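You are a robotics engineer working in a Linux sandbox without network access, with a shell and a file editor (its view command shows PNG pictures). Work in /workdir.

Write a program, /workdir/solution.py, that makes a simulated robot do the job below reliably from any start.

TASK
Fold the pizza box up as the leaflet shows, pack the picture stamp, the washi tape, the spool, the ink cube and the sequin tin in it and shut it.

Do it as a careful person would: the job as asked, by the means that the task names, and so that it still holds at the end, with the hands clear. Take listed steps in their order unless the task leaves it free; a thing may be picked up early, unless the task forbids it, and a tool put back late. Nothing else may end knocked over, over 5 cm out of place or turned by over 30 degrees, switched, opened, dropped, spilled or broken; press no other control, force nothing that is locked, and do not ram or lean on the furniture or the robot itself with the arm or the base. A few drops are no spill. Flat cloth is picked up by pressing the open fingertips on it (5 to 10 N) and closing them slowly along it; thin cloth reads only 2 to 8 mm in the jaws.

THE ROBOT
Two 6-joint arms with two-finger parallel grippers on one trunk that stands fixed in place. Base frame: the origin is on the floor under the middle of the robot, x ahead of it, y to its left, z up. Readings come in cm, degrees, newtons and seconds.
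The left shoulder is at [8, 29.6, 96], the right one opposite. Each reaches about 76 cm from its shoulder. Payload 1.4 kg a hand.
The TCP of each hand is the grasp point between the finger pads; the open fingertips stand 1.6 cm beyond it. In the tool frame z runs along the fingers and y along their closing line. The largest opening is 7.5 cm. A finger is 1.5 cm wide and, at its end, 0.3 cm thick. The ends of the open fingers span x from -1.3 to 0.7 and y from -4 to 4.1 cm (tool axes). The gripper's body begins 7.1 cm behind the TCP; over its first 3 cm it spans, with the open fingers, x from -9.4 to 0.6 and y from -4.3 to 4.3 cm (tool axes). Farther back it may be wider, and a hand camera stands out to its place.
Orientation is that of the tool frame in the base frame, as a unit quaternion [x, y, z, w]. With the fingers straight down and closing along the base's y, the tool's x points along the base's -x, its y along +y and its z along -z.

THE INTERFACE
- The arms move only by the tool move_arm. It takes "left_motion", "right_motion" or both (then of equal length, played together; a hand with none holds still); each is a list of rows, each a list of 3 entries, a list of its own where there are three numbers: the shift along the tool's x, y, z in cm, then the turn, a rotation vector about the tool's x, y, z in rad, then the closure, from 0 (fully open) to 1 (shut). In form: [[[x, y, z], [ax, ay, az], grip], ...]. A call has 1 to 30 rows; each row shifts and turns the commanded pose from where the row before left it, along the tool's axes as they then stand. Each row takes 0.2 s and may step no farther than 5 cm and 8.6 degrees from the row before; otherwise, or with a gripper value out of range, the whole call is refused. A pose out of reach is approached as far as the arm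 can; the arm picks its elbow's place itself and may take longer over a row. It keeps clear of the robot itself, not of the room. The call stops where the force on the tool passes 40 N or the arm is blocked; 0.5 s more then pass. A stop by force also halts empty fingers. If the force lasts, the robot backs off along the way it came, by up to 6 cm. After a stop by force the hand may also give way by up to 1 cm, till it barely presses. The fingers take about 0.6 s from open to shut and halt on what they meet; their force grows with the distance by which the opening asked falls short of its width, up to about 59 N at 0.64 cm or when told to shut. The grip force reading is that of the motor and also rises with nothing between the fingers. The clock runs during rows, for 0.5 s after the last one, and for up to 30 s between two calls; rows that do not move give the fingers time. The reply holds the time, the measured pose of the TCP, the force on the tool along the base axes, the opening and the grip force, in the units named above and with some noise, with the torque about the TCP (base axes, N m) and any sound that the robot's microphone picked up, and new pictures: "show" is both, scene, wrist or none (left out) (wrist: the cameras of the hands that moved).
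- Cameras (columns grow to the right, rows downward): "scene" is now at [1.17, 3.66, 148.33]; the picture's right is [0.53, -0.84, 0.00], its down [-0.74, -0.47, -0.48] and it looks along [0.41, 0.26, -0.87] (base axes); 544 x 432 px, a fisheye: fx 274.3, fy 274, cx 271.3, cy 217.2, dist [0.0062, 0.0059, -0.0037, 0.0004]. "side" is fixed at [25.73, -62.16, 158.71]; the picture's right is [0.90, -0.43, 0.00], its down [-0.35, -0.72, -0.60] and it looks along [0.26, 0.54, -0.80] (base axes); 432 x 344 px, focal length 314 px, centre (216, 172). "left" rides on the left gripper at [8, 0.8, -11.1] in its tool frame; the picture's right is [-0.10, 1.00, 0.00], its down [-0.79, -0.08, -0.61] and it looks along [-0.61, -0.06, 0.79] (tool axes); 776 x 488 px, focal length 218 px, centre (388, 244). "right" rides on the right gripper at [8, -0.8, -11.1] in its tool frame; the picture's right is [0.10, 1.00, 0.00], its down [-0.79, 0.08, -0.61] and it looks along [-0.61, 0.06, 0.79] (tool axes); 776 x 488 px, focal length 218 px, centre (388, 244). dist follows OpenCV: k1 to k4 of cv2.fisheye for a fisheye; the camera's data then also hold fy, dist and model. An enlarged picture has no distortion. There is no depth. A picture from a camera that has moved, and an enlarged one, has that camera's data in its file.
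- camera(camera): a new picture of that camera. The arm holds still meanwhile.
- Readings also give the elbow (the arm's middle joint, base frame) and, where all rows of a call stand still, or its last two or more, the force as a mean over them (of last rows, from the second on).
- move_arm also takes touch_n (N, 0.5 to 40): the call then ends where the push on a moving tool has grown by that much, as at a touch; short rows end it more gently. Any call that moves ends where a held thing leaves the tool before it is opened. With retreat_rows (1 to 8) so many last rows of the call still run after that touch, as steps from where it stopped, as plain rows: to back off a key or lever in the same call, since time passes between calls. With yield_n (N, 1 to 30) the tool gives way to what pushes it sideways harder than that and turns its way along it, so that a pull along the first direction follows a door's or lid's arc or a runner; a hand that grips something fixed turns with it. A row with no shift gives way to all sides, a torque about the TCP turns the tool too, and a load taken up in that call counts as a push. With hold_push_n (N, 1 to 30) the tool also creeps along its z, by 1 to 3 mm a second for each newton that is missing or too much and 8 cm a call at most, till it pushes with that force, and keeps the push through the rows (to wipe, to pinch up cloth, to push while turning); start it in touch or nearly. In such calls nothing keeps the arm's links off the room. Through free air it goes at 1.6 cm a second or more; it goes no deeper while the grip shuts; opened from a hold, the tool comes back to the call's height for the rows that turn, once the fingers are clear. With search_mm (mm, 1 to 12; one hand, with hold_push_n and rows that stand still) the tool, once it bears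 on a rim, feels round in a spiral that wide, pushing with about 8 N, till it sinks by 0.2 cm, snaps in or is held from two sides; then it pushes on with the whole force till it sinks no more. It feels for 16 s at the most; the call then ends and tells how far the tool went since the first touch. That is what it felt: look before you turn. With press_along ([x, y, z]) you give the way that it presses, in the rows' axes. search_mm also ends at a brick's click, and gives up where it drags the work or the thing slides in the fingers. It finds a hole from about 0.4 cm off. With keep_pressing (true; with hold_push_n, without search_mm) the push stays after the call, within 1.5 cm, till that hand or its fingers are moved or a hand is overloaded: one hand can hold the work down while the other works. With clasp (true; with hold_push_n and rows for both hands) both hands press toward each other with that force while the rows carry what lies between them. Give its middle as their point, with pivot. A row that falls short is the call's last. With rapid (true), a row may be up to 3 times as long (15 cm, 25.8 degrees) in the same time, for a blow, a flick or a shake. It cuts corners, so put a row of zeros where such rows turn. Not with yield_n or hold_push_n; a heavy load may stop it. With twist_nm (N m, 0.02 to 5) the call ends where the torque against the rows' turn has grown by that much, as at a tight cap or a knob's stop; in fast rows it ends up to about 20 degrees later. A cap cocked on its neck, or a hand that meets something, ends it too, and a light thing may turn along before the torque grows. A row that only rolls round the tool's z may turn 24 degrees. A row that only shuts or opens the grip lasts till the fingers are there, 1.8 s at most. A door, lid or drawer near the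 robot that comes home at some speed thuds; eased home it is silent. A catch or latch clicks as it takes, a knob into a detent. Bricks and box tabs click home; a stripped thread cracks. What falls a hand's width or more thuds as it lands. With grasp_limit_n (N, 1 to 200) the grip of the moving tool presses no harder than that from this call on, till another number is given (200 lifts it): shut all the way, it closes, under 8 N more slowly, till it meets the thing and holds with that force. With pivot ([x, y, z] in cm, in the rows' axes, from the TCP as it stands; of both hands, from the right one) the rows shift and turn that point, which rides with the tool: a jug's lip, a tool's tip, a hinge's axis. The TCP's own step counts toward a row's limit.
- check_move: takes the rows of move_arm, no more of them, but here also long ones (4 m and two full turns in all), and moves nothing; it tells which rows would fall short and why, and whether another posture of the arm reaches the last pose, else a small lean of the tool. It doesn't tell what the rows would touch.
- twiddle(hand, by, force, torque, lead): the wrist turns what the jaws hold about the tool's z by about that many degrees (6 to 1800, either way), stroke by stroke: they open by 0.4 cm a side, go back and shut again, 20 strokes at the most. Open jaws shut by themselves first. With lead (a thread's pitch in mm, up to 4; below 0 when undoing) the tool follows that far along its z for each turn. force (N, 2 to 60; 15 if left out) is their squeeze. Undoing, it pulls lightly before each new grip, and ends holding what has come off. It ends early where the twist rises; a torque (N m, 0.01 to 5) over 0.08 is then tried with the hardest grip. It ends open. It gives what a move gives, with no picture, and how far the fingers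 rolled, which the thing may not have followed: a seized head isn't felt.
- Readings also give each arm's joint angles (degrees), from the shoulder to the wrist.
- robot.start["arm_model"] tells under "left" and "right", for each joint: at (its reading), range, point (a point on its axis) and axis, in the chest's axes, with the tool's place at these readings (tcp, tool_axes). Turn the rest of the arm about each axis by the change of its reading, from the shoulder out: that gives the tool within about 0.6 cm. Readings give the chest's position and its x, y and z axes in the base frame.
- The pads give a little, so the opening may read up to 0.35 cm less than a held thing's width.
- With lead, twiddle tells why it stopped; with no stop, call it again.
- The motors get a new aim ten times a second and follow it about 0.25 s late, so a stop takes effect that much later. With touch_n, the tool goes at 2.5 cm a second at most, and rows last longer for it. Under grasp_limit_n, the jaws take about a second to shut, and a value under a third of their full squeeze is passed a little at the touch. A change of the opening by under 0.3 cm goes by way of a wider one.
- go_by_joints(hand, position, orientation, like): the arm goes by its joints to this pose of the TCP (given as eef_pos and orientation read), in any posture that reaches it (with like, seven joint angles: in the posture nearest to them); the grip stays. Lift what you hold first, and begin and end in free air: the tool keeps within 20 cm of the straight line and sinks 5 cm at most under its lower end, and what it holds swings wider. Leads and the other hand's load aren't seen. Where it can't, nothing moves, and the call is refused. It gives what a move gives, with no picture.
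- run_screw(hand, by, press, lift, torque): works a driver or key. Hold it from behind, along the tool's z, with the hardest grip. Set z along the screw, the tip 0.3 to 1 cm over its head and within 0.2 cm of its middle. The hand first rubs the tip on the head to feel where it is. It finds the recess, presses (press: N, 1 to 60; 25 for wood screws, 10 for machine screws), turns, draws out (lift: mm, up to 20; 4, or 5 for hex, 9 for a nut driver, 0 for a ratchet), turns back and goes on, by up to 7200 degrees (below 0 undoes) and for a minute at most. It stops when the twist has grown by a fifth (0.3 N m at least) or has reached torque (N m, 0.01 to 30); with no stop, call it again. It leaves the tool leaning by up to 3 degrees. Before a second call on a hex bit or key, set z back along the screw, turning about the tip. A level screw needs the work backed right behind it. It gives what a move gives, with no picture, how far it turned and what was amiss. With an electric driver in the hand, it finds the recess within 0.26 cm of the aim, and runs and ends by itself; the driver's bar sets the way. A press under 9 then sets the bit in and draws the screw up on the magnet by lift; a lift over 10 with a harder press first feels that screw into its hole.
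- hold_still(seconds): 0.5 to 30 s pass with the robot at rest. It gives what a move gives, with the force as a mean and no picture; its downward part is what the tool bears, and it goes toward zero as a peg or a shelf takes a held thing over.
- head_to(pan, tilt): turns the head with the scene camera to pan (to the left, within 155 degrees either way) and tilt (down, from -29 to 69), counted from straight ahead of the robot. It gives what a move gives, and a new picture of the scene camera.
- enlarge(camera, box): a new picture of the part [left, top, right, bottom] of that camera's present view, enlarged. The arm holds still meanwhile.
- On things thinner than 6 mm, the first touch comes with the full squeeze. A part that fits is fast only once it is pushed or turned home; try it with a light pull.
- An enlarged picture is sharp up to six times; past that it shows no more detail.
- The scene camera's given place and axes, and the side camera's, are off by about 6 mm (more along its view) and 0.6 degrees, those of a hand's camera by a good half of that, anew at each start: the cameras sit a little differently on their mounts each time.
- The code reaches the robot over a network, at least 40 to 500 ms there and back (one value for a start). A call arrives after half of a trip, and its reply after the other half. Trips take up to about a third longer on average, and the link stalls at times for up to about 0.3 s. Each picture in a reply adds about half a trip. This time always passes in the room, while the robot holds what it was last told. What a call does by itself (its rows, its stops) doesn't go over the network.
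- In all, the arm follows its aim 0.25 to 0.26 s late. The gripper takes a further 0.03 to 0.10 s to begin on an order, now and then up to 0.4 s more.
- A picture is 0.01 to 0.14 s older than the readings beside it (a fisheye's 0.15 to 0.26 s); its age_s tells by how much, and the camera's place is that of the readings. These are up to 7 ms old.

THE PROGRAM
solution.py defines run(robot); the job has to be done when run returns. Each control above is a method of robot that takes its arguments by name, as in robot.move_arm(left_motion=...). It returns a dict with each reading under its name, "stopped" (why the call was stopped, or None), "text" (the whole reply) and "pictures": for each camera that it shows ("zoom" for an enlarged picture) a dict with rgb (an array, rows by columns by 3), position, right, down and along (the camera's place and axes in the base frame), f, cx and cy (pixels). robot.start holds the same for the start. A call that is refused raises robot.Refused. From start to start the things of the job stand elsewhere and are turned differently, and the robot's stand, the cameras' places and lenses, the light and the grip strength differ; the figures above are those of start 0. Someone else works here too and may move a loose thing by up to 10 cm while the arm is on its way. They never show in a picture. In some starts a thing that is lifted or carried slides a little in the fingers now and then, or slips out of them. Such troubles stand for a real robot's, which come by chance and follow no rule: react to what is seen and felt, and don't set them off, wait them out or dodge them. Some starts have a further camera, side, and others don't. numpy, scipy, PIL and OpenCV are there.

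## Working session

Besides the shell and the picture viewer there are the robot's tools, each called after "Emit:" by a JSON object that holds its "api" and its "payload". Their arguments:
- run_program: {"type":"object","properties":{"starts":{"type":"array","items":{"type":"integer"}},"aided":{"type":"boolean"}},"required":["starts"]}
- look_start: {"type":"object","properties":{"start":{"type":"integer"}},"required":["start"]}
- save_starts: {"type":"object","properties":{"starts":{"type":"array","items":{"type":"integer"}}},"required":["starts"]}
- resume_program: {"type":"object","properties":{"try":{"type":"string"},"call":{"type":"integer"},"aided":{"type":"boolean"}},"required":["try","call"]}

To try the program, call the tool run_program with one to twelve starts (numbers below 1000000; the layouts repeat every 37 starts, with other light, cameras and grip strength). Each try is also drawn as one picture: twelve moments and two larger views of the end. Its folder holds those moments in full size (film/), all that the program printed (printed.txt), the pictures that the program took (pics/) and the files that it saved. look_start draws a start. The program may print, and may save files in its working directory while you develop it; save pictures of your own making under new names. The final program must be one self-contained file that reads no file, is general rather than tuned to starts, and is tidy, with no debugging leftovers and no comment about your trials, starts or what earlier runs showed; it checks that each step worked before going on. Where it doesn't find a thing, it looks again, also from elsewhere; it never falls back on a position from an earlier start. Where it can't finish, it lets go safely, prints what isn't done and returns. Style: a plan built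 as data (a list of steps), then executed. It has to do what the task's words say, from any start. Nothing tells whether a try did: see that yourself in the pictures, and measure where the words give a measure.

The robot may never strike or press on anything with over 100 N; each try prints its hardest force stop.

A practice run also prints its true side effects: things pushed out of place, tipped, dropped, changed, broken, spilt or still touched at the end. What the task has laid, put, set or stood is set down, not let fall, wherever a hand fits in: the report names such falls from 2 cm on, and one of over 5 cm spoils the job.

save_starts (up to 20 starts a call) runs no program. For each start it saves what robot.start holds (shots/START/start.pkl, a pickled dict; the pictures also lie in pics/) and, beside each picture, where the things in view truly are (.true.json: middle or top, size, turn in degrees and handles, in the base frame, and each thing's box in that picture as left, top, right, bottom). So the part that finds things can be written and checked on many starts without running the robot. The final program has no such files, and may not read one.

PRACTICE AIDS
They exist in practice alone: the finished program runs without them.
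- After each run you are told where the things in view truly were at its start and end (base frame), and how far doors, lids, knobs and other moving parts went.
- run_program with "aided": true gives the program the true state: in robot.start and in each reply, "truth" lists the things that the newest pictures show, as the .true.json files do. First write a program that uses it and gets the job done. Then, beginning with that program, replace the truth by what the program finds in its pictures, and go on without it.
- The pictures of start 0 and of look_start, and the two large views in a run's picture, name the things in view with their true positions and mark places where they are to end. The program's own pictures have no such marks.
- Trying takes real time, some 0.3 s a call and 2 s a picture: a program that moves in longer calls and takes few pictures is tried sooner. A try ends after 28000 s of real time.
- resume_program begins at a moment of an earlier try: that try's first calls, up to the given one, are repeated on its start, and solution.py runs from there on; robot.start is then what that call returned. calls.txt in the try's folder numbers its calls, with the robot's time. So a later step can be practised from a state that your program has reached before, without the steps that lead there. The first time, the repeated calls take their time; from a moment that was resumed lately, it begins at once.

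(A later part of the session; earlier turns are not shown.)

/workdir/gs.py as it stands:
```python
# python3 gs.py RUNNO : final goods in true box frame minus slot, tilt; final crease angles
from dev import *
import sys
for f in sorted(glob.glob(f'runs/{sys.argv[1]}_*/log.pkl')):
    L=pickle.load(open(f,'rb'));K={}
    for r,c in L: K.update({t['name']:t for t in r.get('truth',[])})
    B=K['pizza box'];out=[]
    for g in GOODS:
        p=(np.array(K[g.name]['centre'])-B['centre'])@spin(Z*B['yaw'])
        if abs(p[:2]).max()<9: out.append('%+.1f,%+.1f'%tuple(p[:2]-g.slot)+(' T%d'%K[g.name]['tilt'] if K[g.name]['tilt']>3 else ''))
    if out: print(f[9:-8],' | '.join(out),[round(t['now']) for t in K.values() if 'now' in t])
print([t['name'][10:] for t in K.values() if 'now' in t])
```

```bash
cd /workdir && echo 'def main(robot): _run(robot)' > e.py && wc -l src/*.py && cat src/w_main.py && cat e0.py
```

```text
    84 src/a_geom.py
   130 src/b_model.py
   178 src/c_fit.py
   234 src/d_arm.py
   272 src/e_reach.py
   450 src/f_fold.py
   127 src/g_find.py
   162 src/g_pack.py
   209 src/h_lid.py
   278 src/w_main.py
    23 src/x_dbg.py
  2147 total
# The job.

FINGERTIPS = [300, 165, 476, 275]
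PARKED = {name: (vec(32, 42 * s, 97), hand_turn(20 * s, 20, 20 * s), WIDEST) for name, s in (("left", 1), ("right", -1))}


class Job:
    """What is known of the table, the box and the goods, and the work on them."""

    def __init__(self, robot):
        self.robot, self.body = robot, Body(robot)
        self.box = self.room = self.resting = self.taken = None
        self.drift, self.spans = (2, 2, 4), {}
        self.parked = set()
        self.goods, self.packed = {}, {}

    def overview(self, pan=0):
        self.let_go()
        return self.robot.head_to(pan=pan, tilt=62)["pictures"]["scene"]

    def close_up(self, point):
        scene = self.overview()
        u, v = np.clip(project(scene, point), 85, np.array(scene["rgb"].shape[1::-1]) - 85).astype(int).tolist()
        return self.robot.enlarge(camera="scene", box=[u - 80, v - 80, u + 80, v + 80])["pictures"]["zoom"]

    def picture(self, arm):
        return shifted(arm.view(self.robot.camera(camera=arm.name)["pictures"][arm.name]), arm.tip, arm.error)

    def in_box(self, point):
        return abs(self.box.local(point)[:2]).max() < 8

    def ground(self, point):
        return TABLE + CARD if self.in_box(point) else BOARD_TOP if self.room.off_board(point) < 0.3 else TABLE

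    def survey(self):
        """Finds the blank and the table's edges from above, and then lets each hand find its own errors."""
        found = next(filter(None, (find_layout(self.overview(pan)) for pan in (0, -20, 20))), None)
        if not found:
            raise Trouble("the flat box or the goods board is not to be seen")
        self.box, self.room = found
        for arm in sorted(self.body.arms, key=lambda arm: np.linalg.norm(arm.pivots[0] - self.box.point(0, 4))):
            self.park(self.other(arm))
            pics = []
            for aside in (20, 0, -20, 45, -45):
                self.go(arm, arm.pointing(self.box.point(0, 4), aside))
                pics.append(self.robot.enlarge(camera=arm.name, box=FINGERTIPS)["pictures"]["zoom"])
                arm.mount = find_mount(arm, pics) if len(pics) > 2 else None
                if arm.mount is not None:
                    break
            else:
                raise Trouble(f"the {arm.name} camera does not show the fingertips")
            self.look(arm)

    def expect(self, changes, shift=1.0, swivel=2.5):
        """Notes what a move should have done. The next look seeks each crease between its old and its new angle."""
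        for name, angle in changes.items():
            low, high = self.spans.get(name, (self.box[name] - 20, self.box[name] + 25))
            self.spans[name] = (min(low, angle - 20), max(high, angle + 25))
        self.box = self.box.but(changes)
        self.drift = np.maximum(self.drift, (shift, shift, swivel))

    def glance(self, arm):
        """Fits the box to a new picture of a hand's camera: the box, the hand's error and how well they match."""
        pic = arm.view(self.robot.camera(camera=arm.name)["pictures"][arm.name])
        loose = {**dict(zip(("x", "y", "yaw"), self.drift)), **{name: 15 if name in self.spans else 1.5 for name in CREASES}}
        if arm.errors:
            error, doubt = (arm.error + np.median(arm.errors[-20:], 0)) / 2, (0.2, 0.2, 0.2, 0.7, 0.7, 0.35)
        else:
            error, doubt = arm.error, (0.7, 0.7, 0.6, 3, 3, 2)
        fit = Fit(Sight(pic, self.box, self.room), self.box, arm.tip, error, doubt, loose)
        found = fit.solve(self.spans)
        if found[2].get("all", 0) < 0.65:
            fit.roam(5, 15)
            found = max(found, fit.solve(self.spans), key=lambda option: option[2].get("all", 0) + 0.05 * (option is found))
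        return found

    def look(self, arm, views=(None, 0, 45, -45)):
        """Measures the box with a hand's camera; from farther off and from other sides if it does not show well."""
        back = None
        for aside in views:
            if aside is not None:
                back = back or (*arm.true(*arm.command[:2]), arm.command[2])
                self.park(self.other(arm))
                doubted = np.mean([MIDDLES[NAMES.index(name)] for name in self.spans or ["floor"]], 0)
                self.go(arm, (*arm.pointing(self.box.point(*0.7 * doubted[:2]), aside)[:2], back[2]))
            box, error, match = self.glance(arm)
            if match.get("all", 0) > 0.55:
                break
            if len(views) == 1:
                return False
        else:
            raise Trouble("the box does not look as it should")
        self.box, arm.error = box, error
        arm.errors.append(error)
        self.drift = (0.2, 0.2, 0.4)
        self.spans = {name: span for name, span in self.spans.items() if match.get(name, 0) < 0.5}
        if back:
            self.go(arm, back)
        return True

    def in_room(self, pose):
        """Where a pose given for a box at the origin lies now."""
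        spins, tips = spread(place_of(self.box)[None], pose[0][None])
        return tips[0, 0], spins[0] @ pose[1], pose[2]

    def other(self, arm):
        return self.body.arms[arm is self.body.left]

    def go(self, arm, pose):
        """Brings an arm to a pose, over everything that stands on the table."""
        self.unsteady(arm)
        self.parked.discard(arm)
        height = max(TABLE + 7, self.box.carry(MARK_AT, MARK_PANEL)[:, 2].max() + 2 if self.box else 0)
        tip, turn = arm.true(arm.tip, arm.turn)
        if np.linalg.norm((pose[0] - tip)[:2]) < 4 and np.linalg.norm(unspin(turn.T @ pose[1])) < 8:
            height = pose[0][2]
        if not (self.body.travel(arm, pose, height) or self.body.travel(arm, pose, height)):
            raise Blocked(f"the {arm.name} arm could not get to its place")

    def park(self, arm):
        if arm not in self.parked:
            self.go(arm, PARKED[arm.name])
            self.parked.add(arm)

    def steady(self, arm, rest):
        """Has an arm press the box to the table, or keep out of the way if there is no rest for it."""
        if rest is None:
            self.park(arm)
        elif not self.resting or self.resting[:2] != (arm, rest.key):
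            worker = self.other(arm)
            if hand_gap([self.in_room(pose) for pose in rest.poses], (worker.tip, worker.turn, 0)) < 8:
                self.park(worker)
            self.go(arm, self.in_room(rest.poses[0]))
            self.look(arm)
            tip, turn, width = self.in_room(rest.poses[1])
            if rest.key[0] == "press":
                self.body.move(arm, (tip + 0.7 * Z, turn, width), (tip + 0.15 * Z, turn, width),
                               *(arm.pressing((tip, turn, width), -force * Z) for force in (5, 10)), pace=1.5)
                self.body.hold_down(arm, 12)
            else:
                self.body.move(arm, self.in_room(rest.poses[0]), (tip, turn, width), *[(tip, turn, 0)] * 4, pace=1.5,
                               grasp_limit_n=200)
            self.resting = (arm, rest.key, (tip, turn, width))

    def unsteady(self, arm, height=4.3):
        """Takes an arm off the box, if it steadies it."""
        if self.resting and self.resting[0] is arm:
            _, key, (tip, turn, width) = self.resting
            self.resting = None
            if key[0] == "press":
                self.body.move(arm, (tip + 0.7 * Z, turn, width), pace=1)
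            else:
                self.body.move(arm, *[(tip, turn, width)] * 3, (tip + height * Z, turn, width), pace=1)

    def let_go(self):
        for arm in self.body.arms:
            self.park(arm)

    def shift_box(self, arm, way, goal):
        self.park(self.other(arm))
        self.go(arm, self.in_room(way.poses[0]))
        self.look(arm)
        move, start = self.body.move, place_of(self.box)
        over, on = map(self.in_room, way.poses)
        if way.key[0] == "press":
            step = (goal - start) * (1, 1, 0)
            goal = start + step
            pushed = [arm.pressing((on[0] + share * (step + 1.6 * unit(step)), *on[1:]), -Z * 11)
                      for share in (0, 0, 0.25, 0.5, 0.75, 1, 1)]
            move(arm, over, (on[0] + 0.5 * Z, *on[1:]))
            move(arm, *pushed, (on[0] + step + 0.5 * Z, *on[1:]), pace=1.0)
            self.box = placed(self.box, goal)
        else:
            move(arm, over, on, (*on[:2], 0), grasp_limit_n=200)
            path = []
            for share in np.linspace(0, 1, 7):
                self.box = placed(self.box, start + share * wrap(goal - start))
                path.append((*self.in_room(way.poses[1])[:2], 0))
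            move(arm, *path, pace=1.5, swing=5)
            move(arm, *[self.in_room(way.poses[1])] * 2)
        move(arm, self.in_room(way.poses[0]))
        self.expect({}, 1.5, 4)

    def ready(self, tasks, later):
        """One of the tasks with an arm, a way and a rest for it, after moving the box if none can be reached."""
        arms = self.body.arms
        for moves_left in range(4, -1, -1):
            origin, here = placed(self.box, (0, 0, 0)), place_of(self.box)
            wanted, needed = [task.ways(origin) for task in tasks], tasks[0].next_ways(origin)
            choices = ((task, self.room.choose(arms, ways, here, self.resting)) for task, ways in zip(tasks, wanted))
            choice = next(((task, *choice) for task, choice in choices if choice), None)
            if choice and (not needed or self.room.choose(arms, needed, here)):
                return choice
            coming = [task.ways(origin) for task in later]
            found = moves_left and (self.room.better_place(arms, self.box, wanted, needed, coming)
                                    or needed and not choice
                                    and self.room.better_place(arms, self.box, wanted, None, coming))
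            if found:
                self.shift_box(*found)
            elif choice:
                return choice
            else:
                break
        raise Trouble(f"the {tasks[0].name} cannot be reached")

    def work(self, tasks, later):
        """Does the tasks of one step in whichever order suits. A way that turns out to be blocked is given up."""
        tasks = list(tasks)
        while tasks:
            task, arm, way, rest = self.ready(tasks, later)
            others = [other for other in tasks if other is not task]
            try:
                self.finish(task, arm, way, rest, others or later)
                tasks, self.room.barred = others, set()
            except Blocked:
                if len(self.room.barred) > 8:
                    raise
                self.room.barred.add(self.taken)
                self.let_go()
                self.expect({})

    def take(self, task, arm, way, rest):
        self.taken = arm, way.key, rest and rest.key
        task.approach(self, arm, way, rest)

    def finish(self, task, arm, way, rest, later):
        """Attempts a task until it is seen to be done."""
        self.take(task, arm, way, rest)
        for _ in range(task.attempts):
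            if task.done(self):
                return
            _, arm, way, rest = self.ready([task], later)
            if (arm, way.key, rest and rest.key) != self.taken or self.far_from(arm, way) or rest and not self.resting:
                self.take(task, arm, way, rest)
            stops = self.body.stops
            task.attempt(self, arm, way.key)
            if self.body.stops > stops:
                self.unsteady(self.other(arm))
            task.check(self, arm, way)
        if not task.done(self):
            raise Trouble(f"the {task.name} did not come right in {task.attempts} attempts")

    def far_from(self, arm, way):
        return np.linalg.norm(self.in_room(way.poses[0])[0] - arm.tip) > 4


def make_plan():
    """The steps in the leaflet's order: what each is called, and its tasks."""
    return [
        ("stand the sides up", [Fold(f"{hand} side", 5.13, 62, 140) for hand in ("right", "left")]),
        ("crease the sides", [PressSide(f"{hand} side") for hand in ("right", "left")]),
        ("turn the ears in", [TurnEar(f"{hand} {end} ear", *angles)
                              for end, *angles in (("back", 85, 163), ("front", 82, 157)) for hand in ("right", "left")]),
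        ("raise the front wall", [RaiseFront()]),
        ("roll the inner wall into its slots", [RollIn()]),
        ("stand the wings up", [Fold(f"{hand} wing", 4.28, 87, 163, (-2, 0, 2)) for hand in ("right", "left")]),
        ("stand the flap up", [Fold("flap", 4.18, 51, 83, (-3, 0, 3), 3)]),
        ("pack the goods", [Pack(good) for good in GOODS]),
        ("raise the back wall", [LiftLid()]),
        ("shut the lid", [ShutLid()]),
        ("press the tabs home", [PressRidge()]),
    ]


def run(robot):
    job, plan = Job(robot), make_plan()
    finished = 0
    try:
        job.survey()
        for task in (task for _, tasks in plan for task in tasks):
            task.prepare(job)
        for title, tasks in plan:
            job.work(tasks, [task for _, later in plan[finished + 1:finished + 2] for task in later])
            finished += 1
            print("done:", title)
    except (Trouble, robot.Refused) as trouble:
        print(f"stopped, as {trouble}; not done:", ", ".join(title for title, _ in plan[finished:]))
    job.let_go()
LOG=[];DATA=[];PICS=[];CALLS=[0];LAST={}
import builtins,traceback
def print(*a):
    with open('out.txt','a') as f: builtins.print(*a,file=f)
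_note=Body.note
def note(s,r):
    _note(s,r);LOG.append(({k:v for k,v in r.items() if k!='pictures'},{a.name:a.command for a in s.arms}))
    if r['stopped'] or 'out of reach' in r['text']: print('  !!',len(LOG),str(r['stopped'])[:60],[l[:80] for l in r['text'].split('\n') if 'out of reach' in l])
    if r.get('heard'): print('  ))',len(LOG),str(r['heard'])[:60])
Body.note=note
def flush():
    pickle.dump(LOG,open('log.pkl','wb'));pickle.dump(DATA,open('data.pkl','wb'));pickle.dump(PICS,open('pics.pkl','wb'))
def jpg(pic): return dict(pic,rgb=cv2.imencode('.jpg',pic['rgb'],[1,97])[1])
def short(s): return s.replace('right ','R').replace('left ','L').replace('front e','fe').replace('back e','be')
def known(T): return {TN.get(n,n):t['now'] for t in T if 'now' in t for n in [t['name'].replace('pizza box','').strip()]}
_glance=Job.glance
def glance(job,arm):
    d=dict(expected=dict(job.box),spans=dict(job.spans),drift=job.drift,tip=arm.tip,turn=arm.turn,before=arm.error,errors=list(arm.errors[-20:]),arm=arm.name,call=len(LOG),width=arm.width,joints=arm.joints,room=dict(vars(job.room),barred=set()),
           mounts={a.name:a.mount for a in job.body.arms},both={a.name:a.error for a in job.body.arms},resting=job.resting and (job.resting[0].name,*job.resting[1:]),commands={a.name:a.command for a in job.body.arms},clicks=job.body.clicks,goods=dict(job.goods))
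    out=box,e,m=_glance(job,arm);r=job.robot.last;T=r.get('truth',[]);K=known(T)
    DATA.append(dict(d,pic=jpg(arm.view(r['pictures'][arm.name])),box=dict(box),error=e,truth=T,match=m,n=CALLS[0]))
    ch=[k for k in box if abs(wrap(box[k]-LAST.get(k,0)))>(.9 if k in('x','y') else 3)]
    LAST.update({k:box[k] for k in ch})
    bad=[f'{k} {box[k]:.0f}!={K[k]:.0f}' for k in K if abs(box[k]-K[k])>6]
    if ch or bad or m.get('all',0)<.65: print(f" L{len(DATA)-1} c{CALLS[0]}/{len(LOG)} t{job.body.reply['clock']:.0f} {arm.name[0]} m{m.get('all',0):.1f}",short(' '.join([f'{k} {box[k]:.0f}' for k in ch]+bad)))
    return out
Job.glance=glance
_sb=Job.shift_box
def sb(job,arm,way,goal):
    print('shift',arm.name,way.key,place_of(job.box).round(0),goal.round(0));_sb(job,arm,way,goal)
Job.shift_box=sb
class Counted:
    def __init__(s,r): s.r=r;s.start=r.start;s.Refused=r.Refused;patch(r)
    def __getattr__(s,n):
        def call(**k):
            CALLS[0]+=1;s.last=r=getattr(s.r,n)(**k)
            if n in('head_to','enlarge') or n=='camera' and KEEP[0]: PICS.append(dict(n=CALLS[0],call=n,args=k,truth=r.get('truth'),pic=jpg(list(r['pictures'].values())[0])))
            return r
        return call
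KEEP=[0]
_spot=Pack.spot
def spot(s,pic,near,reach):
    f=_spot(s,pic,near,reach);T={t['name']:t for t in s.job.robot.last.get('truth',[])}
    PICS.append(dict(n=CALLS[0],call='spot',good=s.name,near=near,reach=reach,found=f,truth=T,pic=jpg(pic)))
    print(' spot',CALLS[0],s.name,f and f[0].round(1),f and s.name in T and (f[0]-T[s.name]['centre'])[:2].round(1));return f
Pack.spot=spot
def resumed(robot,d):
    job=Job(robot);job.box=Box(d['box']);job.room=Room(0,0,0);vars(job.room).update(d['room']);job.drift=(.3,.3,1);job.body.clicks=d['clicks'];job.goods=d['goods']
    for a in job.body.arms: a.mount=np.array(d['mounts'][a.name]);a.error=np.array(d['both'][a.name]);a.errors=[a.error]*3;a.command=tuple(map(np.array,d['commands'][a.name]))
    if d['resting']: job.resting=(getattr(job.body,d['resting'][0]),d['resting'][1],tuple(map(np.array,d['resting'][2])))
    CALLS[0]=d['n'];return job
def steps(job,first,last=99):
    plan=make_plan()
    for t in plan[6][1]: t.job=job
    for i in range(first,min(last,len(plan))):
        job.work(plan[i][1],[t for _,l in plan[i+1:i+2] for t in l]);print('done',plan[i][0])
_run=run
def run(robot):
    try: main(Counted(robot))
    except Trouble as t: print('TROUBLE',t)
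    except Exception: print(traceback.format_exc()[-900:])
    finally: flush()
_oh=Pack.overhang
def oh(s,arm,yaw,lean):
    o=_oh(s,arm,yaw,lean);print(' overhang',round(o@toward(yaw),2));return o
Pack.overhang=oh
```

```bash
cd /workdir && cat src/g_pack.py && cat sim.py && cat bs.sh
```

```text
# Packing.


def rim(good, foot, yaw):
    """Points around the top of a thing."""
    length, width, height = good.size
    ways = np.array([toward(angle) for angle in range(0, 360, 15)])
    if good.symmetry:
        ways /= abs(ways).max(1, keepdims=True)
    return foot + (ways * (length / 2, width / 2, 0)) @ spin(-Z * yaw) + height * Z


class Pack(Task):
    """Picks a thing up from above, carries it over the wall and sets it down at its place in the box."""

    attempts = 7

    def __init__(self, good):
        self.good, self.name = good, good.name
        self.job = None

    def prepare(self, job):
        self.job = job
        self.seek()

    def done(self, job):
        return self.name in job.packed

    def spot(self, pic, near, reach):
        found = find_good(pic, self.good, near, reach, self.job.ground)
        if found:
            self.job.goods[self.name] = found
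        return found

    def seek(self):
        """Finds the thing with the head camera: where it was, on the board, in the box or between the two."""
        job = self.job
        board, box = vec(*job.room.board[:2], TABLE), job.box.point(0, 0)
        for near in (*job.goods.get(self.name, ())[:1], board, box, (board + box) / 2):
            if self.spot(job.close_up(near), near, 22):
                return
        arm = job.body.left
        for near in (board, box):
            job.go(arm, arm.pointing(near))
            if self.spot(job.picture(arm), near, 22):
                return
        raise Trouble(f"the {self.name} is not to be seen")

    def width(self, yaw):
        return self.good.size[yaw % 180 == 90]

    @staticmethod
    def grip(foot, yaw, lean, width, rise=0.0):
        tip = foot + toward(yaw) * (sin(lean) - 0.5) + Z * (0.35 + 0.6 * sin(lean) + rise)
        return tip, hand_turn(yaw, lean, yaw), width

    def pick_turn(self, arm, key):
        """The hand's best yaw and lean to take the thing so that it can be set down in a way; None if there are none."""
        job = self.job
        foot, lies = job.goods[self.name]
        others = [rim(good, *job.goods[good.name]) for good in GOODS if good is not self.good]
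        points, options = np.vstack([raised_edges(job.box), *others]), []
        for yaw, tilt in product(lies + key[0] - 90 + np.arange(0, 360, min(180, self.good.symmetry) or 15), (0, 6, 12)):
            poses = [self.grip(foot, yaw, min(43, key[1] + tilt), self.width(key[0]) + 1.5, rise) for rise in (0, 7.5)]
            margin = min(arm.solve(*arm.as_read(*pose[:2]))[1] for pose in poses)
            if margin > 0:
                cost = 0.05 * abs(wrap(yaw - arm.bearing(foot))) + 0.7 * tilt + 2 * clashes(points, poses[0])
                options.append((min(margin, 8) - cost, yaw, min(43, key[1] + tilt)))
        return max(options)[1:] if options else None

    def neighbours(self):
        """The rims of the things that are packed already, for a box at the origin."""
        return [rim(good, vec(*self.job.packed[good.name], TABLE + CARD), 90) for good in GOODS
                if good.name in self.job.packed]

    def slot(self):
        """The thing's place in the box, moved a little where a neighbour has come to lie too near."""
        def merit(slot):
            own = rim(self.good, vec(*slot, 0), 90)[:, None, :2]
            gaps = [np.linalg.norm(own - other[:, :2], axis=-1).min() for other in self.neighbours()]
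            return min([1.0, *gaps]) - 0.3 * np.linalg.norm(slot - self.good.slot)
        return max((self.good.slot + vec(0, shift) for shift in np.linspace(-0.6, 0.6, 7)), key=merit)

    def ways(self, box):
        points, slot, ways = np.vstack([raised_edges(box), *self.neighbours()]), box.point(*self.slot(), CARD), []
        for key in product(range(0, 360, 90 if self.good.symmetry else 30), (5, 18, 26, 32)):
            poses = [self.grip(slot, *key, self.width(key[0]) + 0.9, rise) for rise in (8, 4, 0)]
            if not any(clashes(points, pose) for pose in poses):
                arms = [arm.name for arm in self.job.body.arms if self.pick_turn(arm, key)]
                ways.append(Way(key, poses, 0.2 * abs(key[1] - 18) + 3 * abs(cos(key[0])), None, arms))
        return ways

    def approach(self, job, arm, way, rest):
        job.park(job.other(arm))

    def pick(self, arm, key):
        """Follows the thing until it lies still under the hand, and lifts it. Tells whether it is held."""
        job, move = self.job, self.job.body.move
        for _ in range(5):
            foot, turn = job.goods[self.name][0], self.pick_turn(arm, key)
            if not turn:
                return False
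            job.go(arm, self.grip(foot, *turn, WIDEST, 7))
            if not self.spot(job.picture(arm), foot, 14):
                self.seek()
            elif np.linalg.norm(job.goods[self.name][0] - foot) < 1.5 and self.pick_turn(arm, key):
                break
        else:
            return False
        (foot, lies), (yaw, lean) = job.goods[self.name], turn
        if self.good.symmetry:
            yaw += (lies - yaw + 45) % 90 - 45
        opening = self.width(key[0]) + (1.2 if job.in_box(foot) else 2.4)
        down = move(arm, *(self.grip(foot, yaw, lean, opening, rise) for rise in (4, 0, 0)), pace=1)
        if down:
            move(arm, *[self.grip(foot, yaw, lean, 0)] * 8, grasp_limit_n=16)
        held = down and self.holds(arm, key)
        move(arm, *(self.grip(foot, yaw, lean, 0 if held else opening, rise) for rise in (0, 0, 0, 7.5)), pace=1.5)
        return held

    def holds(self, arm, key):
        return abs(arm.width - self.width(key[0]) + 0.1) < 0.5

    def overhang(self, arm, yaw, lean):
        """How far along the fingers' width the held thing is seen to sit from where it should."""
        foot = arm.true(arm.tip, arm.turn)[0] - self.grip(np.zeros(3), yaw, lean, 0)[0]
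        found = find_good(self.job.picture(arm), self.good, foot, 0, lambda _: foot[2])
        ahead = (found[0] - foot) @ toward(yaw) if found and np.linalg.norm(found[0] - foot) < 2 else 0
        return ahead * toward(yaw)

    def attempt(self, job, arm, key):
        def at_slot(width, rise):
            return self.grip(job.box.point(*slot, CARD) - off, job.box["yaw"] + key[0], key[1], width, rise)

        if not (self.pick(arm, key) and self.holds(arm, key)):
            return
        slot, off = self.slot(), np.zeros(3)
        job.go(arm, at_slot(0, 8))
        job.expect({}, 0.5, 1)
        job.look(arm)
        off = self.overhang(arm, job.box["yaw"] + key[0], key[1])
        job.go(arm, at_slot(0, 7))
        if self.holds(arm, key):
            move, opening = job.body.move, arm.width + 1
            move(arm, at_slot(0, 1), at_slot(0, 0.4), *[at_slot(0, 0)] * 3, pace=1)
            move(arm, *[at_slot(opening, 0)] * 5, at_slot(opening, 8), pace=1.2)
            job.goods[self.name] = (job.box.point(*slot, CARD), job.box["yaw"] + 90)

    def check(self, job, arm, way):
        for aside in (0, 50, -50):
            job.go(arm, arm.pointing(job.goods[self.name][0], aside))
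            if job.in_box(job.goods[self.name][0]):
                job.look(arm)
            if self.spot(job.picture(arm), job.goods[self.name][0], 10):
                break
        else:
            self.seek()
        place = job.box.local(job.goods[self.name][0])[:2]
        if np.linalg.norm(place - self.slot()) < 1.2:
            job.packed[self.name] = place


from dev import *
import dev,sys
from multiprocessing import Pool
cv2.setNumThreads(1)
G=vars(dev)
exec(open('src/x_dbg.py').read(),G);exec(open('e0.py').read(),G)
exec('def tboard'+open('e0_old.py').read().split('def tboard')[1].split('def calib')[0])
NEAR=[33,33,28,18,28,38,23,33,23,33,33,18,28,28,23,28,33,33,28,28,18,23,28,33,23,33,28,23,18,28,23,23,23,23,18,18,28]
SV=pickle.load(open('runs/033_start14/survey.pkl','rb'))
class Fake:
    class Refused(Exception): pass
    def __init__(s,n):
        s.start=pickle.load(open(f'shots/{n}/start.pkl','rb'));s.start['truth']=list(truth(n).values())
        s.arms={a:Arm(a,s.start) for a in('left','right')};s.r=dict(s.start,stopped=None,text='');s.clock=0;s.bad=0;s.held=0
    def move_arm(s,**k):
        json.dumps(k);r=s.r=dict(s.r)
        for n,a in s.arms.items():
            rows=k.get(n+'_motion')
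            if not rows: continue
            p=np.array(r[n+'_eef_pos']);R=Rotation.from_quat(r[n+'_orientation']).as_matrix();worst=99
            for sh,tu,g in rows:
                assert np.linalg.norm(sh)<=5.0 and np.degrees(np.linalg.norm(tu))<=8.6,(sh,tu)
                p=p+R@sh;R=R@spin(np.degrees(tu));j,m=a.solve(p+R@TIP,R)
                if m<worst: worst=m;w=(p.round(0),j.round(0))
            if worst<-14 and V: print('   margin',n,worst.round(0),*w)
            s.bad+=worst<-14
            r[n+'_eef_pos']=p;r[n+'_orientation']=Rotation.from_matrix(R).as_quat();r[n+'_width']=max(7.5*(1-g),s.held)
            if m>-50: r[n+'_joint angles']=np.insert(j,2,0)
        s.clock+=.2*len(rows or [0]*len(k.get('left_motion',[])))+.8
        return r
    def hold_still(s,seconds): return s.r
    def camera(s,camera): return dict(s.r,pictures={camera:s.start['pictures'][camera]})
    def head_to(s,**k): json.dumps(k);return dict(s.r,pictures={'scene':SV['scene']})
    def enlarge(s,**k): json.dumps(k);return dict(s.r,pictures={'zoom':SV['zoom']})
SMOKE=sys.argv[1:]==['smoke']
def look(job,arm,stay=0): job.robot.r.clock+=.5
_look=Job.look;Job.look=look
_seat=RollIn.seat
def seat(s,body,*a): body.clicks=2;_seat(s,body,*a)
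RollIn.seat=seat
_at=Pack.attempt
def at(s,job,arm,key):
    if V: print(s.name,arm.name,key)
    job.robot.r.held=s.width(key[0]);_at(s,job,arm,key);job.robot.r.held=0
Pack.attempt=at;Pack.overhang=G["_oh"]
V=len(sys.argv)==2;G['print']=print
Body.note=G['_note']
def one(n):
    out=[];t=time.time();T=truth(n)
    if not V: G['print']=lambda *a:out.append(' '.join(map(str,a)))
    def survey(job):
        job.box=truebox(n);job.room=Room(NEAR[n]+.5,NEAR[n]+35.5,tboard(T))
        for a in job.body.arms: a.mount=np.zeros(3)
    def spot(s,*a):
        b=s.job.room.board;q,dy={'picture stamp':((-3.4,0),6),'washi tape':((-3.7,9.2),0),'spool':((3.8,4.5),0),'ink cube':((3.9,-5),-9),'sequin tin':((-3.4,-9.3),0)}[s.name]
        return s.job.goods.setdefault(s.name,(spin(Z*b[2])@vec(*q,0)+vec(*b[:2],BOARD_TOP),b[2]+dy))
    Job.survey=survey;Pack.spot=spot
    f=Fake(n);G['_run'](G['Counted'](f))
    print(n,f'cpu {time.time()-t:.0f} clock {f.clock:.0f} bad {f.bad}',''.join('|' if o[:4]=='done' else o[6]+('p' if 'press' in o else 'c') if o[:5]=='shift' else '' if o[:4]=='room' else ' '+o[11:50] for o in out),flush=True)
if SMOKE:
    G['find_mount']=lambda *a:np.zeros(3)
    job=Job(G['Counted'](Fake(14)));job.survey()
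    for g in GOODS: Pack(g).prepare(job)
    job.body.right.read(job.robot.start);_look(job,job.body.right);_look(job,job.body.right)
elif __name__=='__main__': Pool(2).map(one,list(map(int,sys.argv[1:])) or range(37),1)
for R in runs/$1_*; do echo ${R#runs/} $(grep -c done: $R/out.txt) stops $(grep -c '!!' $R/out.txt) $(grep -o ' t[0-9]* ' $R/out.txt|tail -1) $(grep -E "^stopped|Error|TROUBLE" $R/out.txt|cut -c1-90); done; python3 gs.py $1
```

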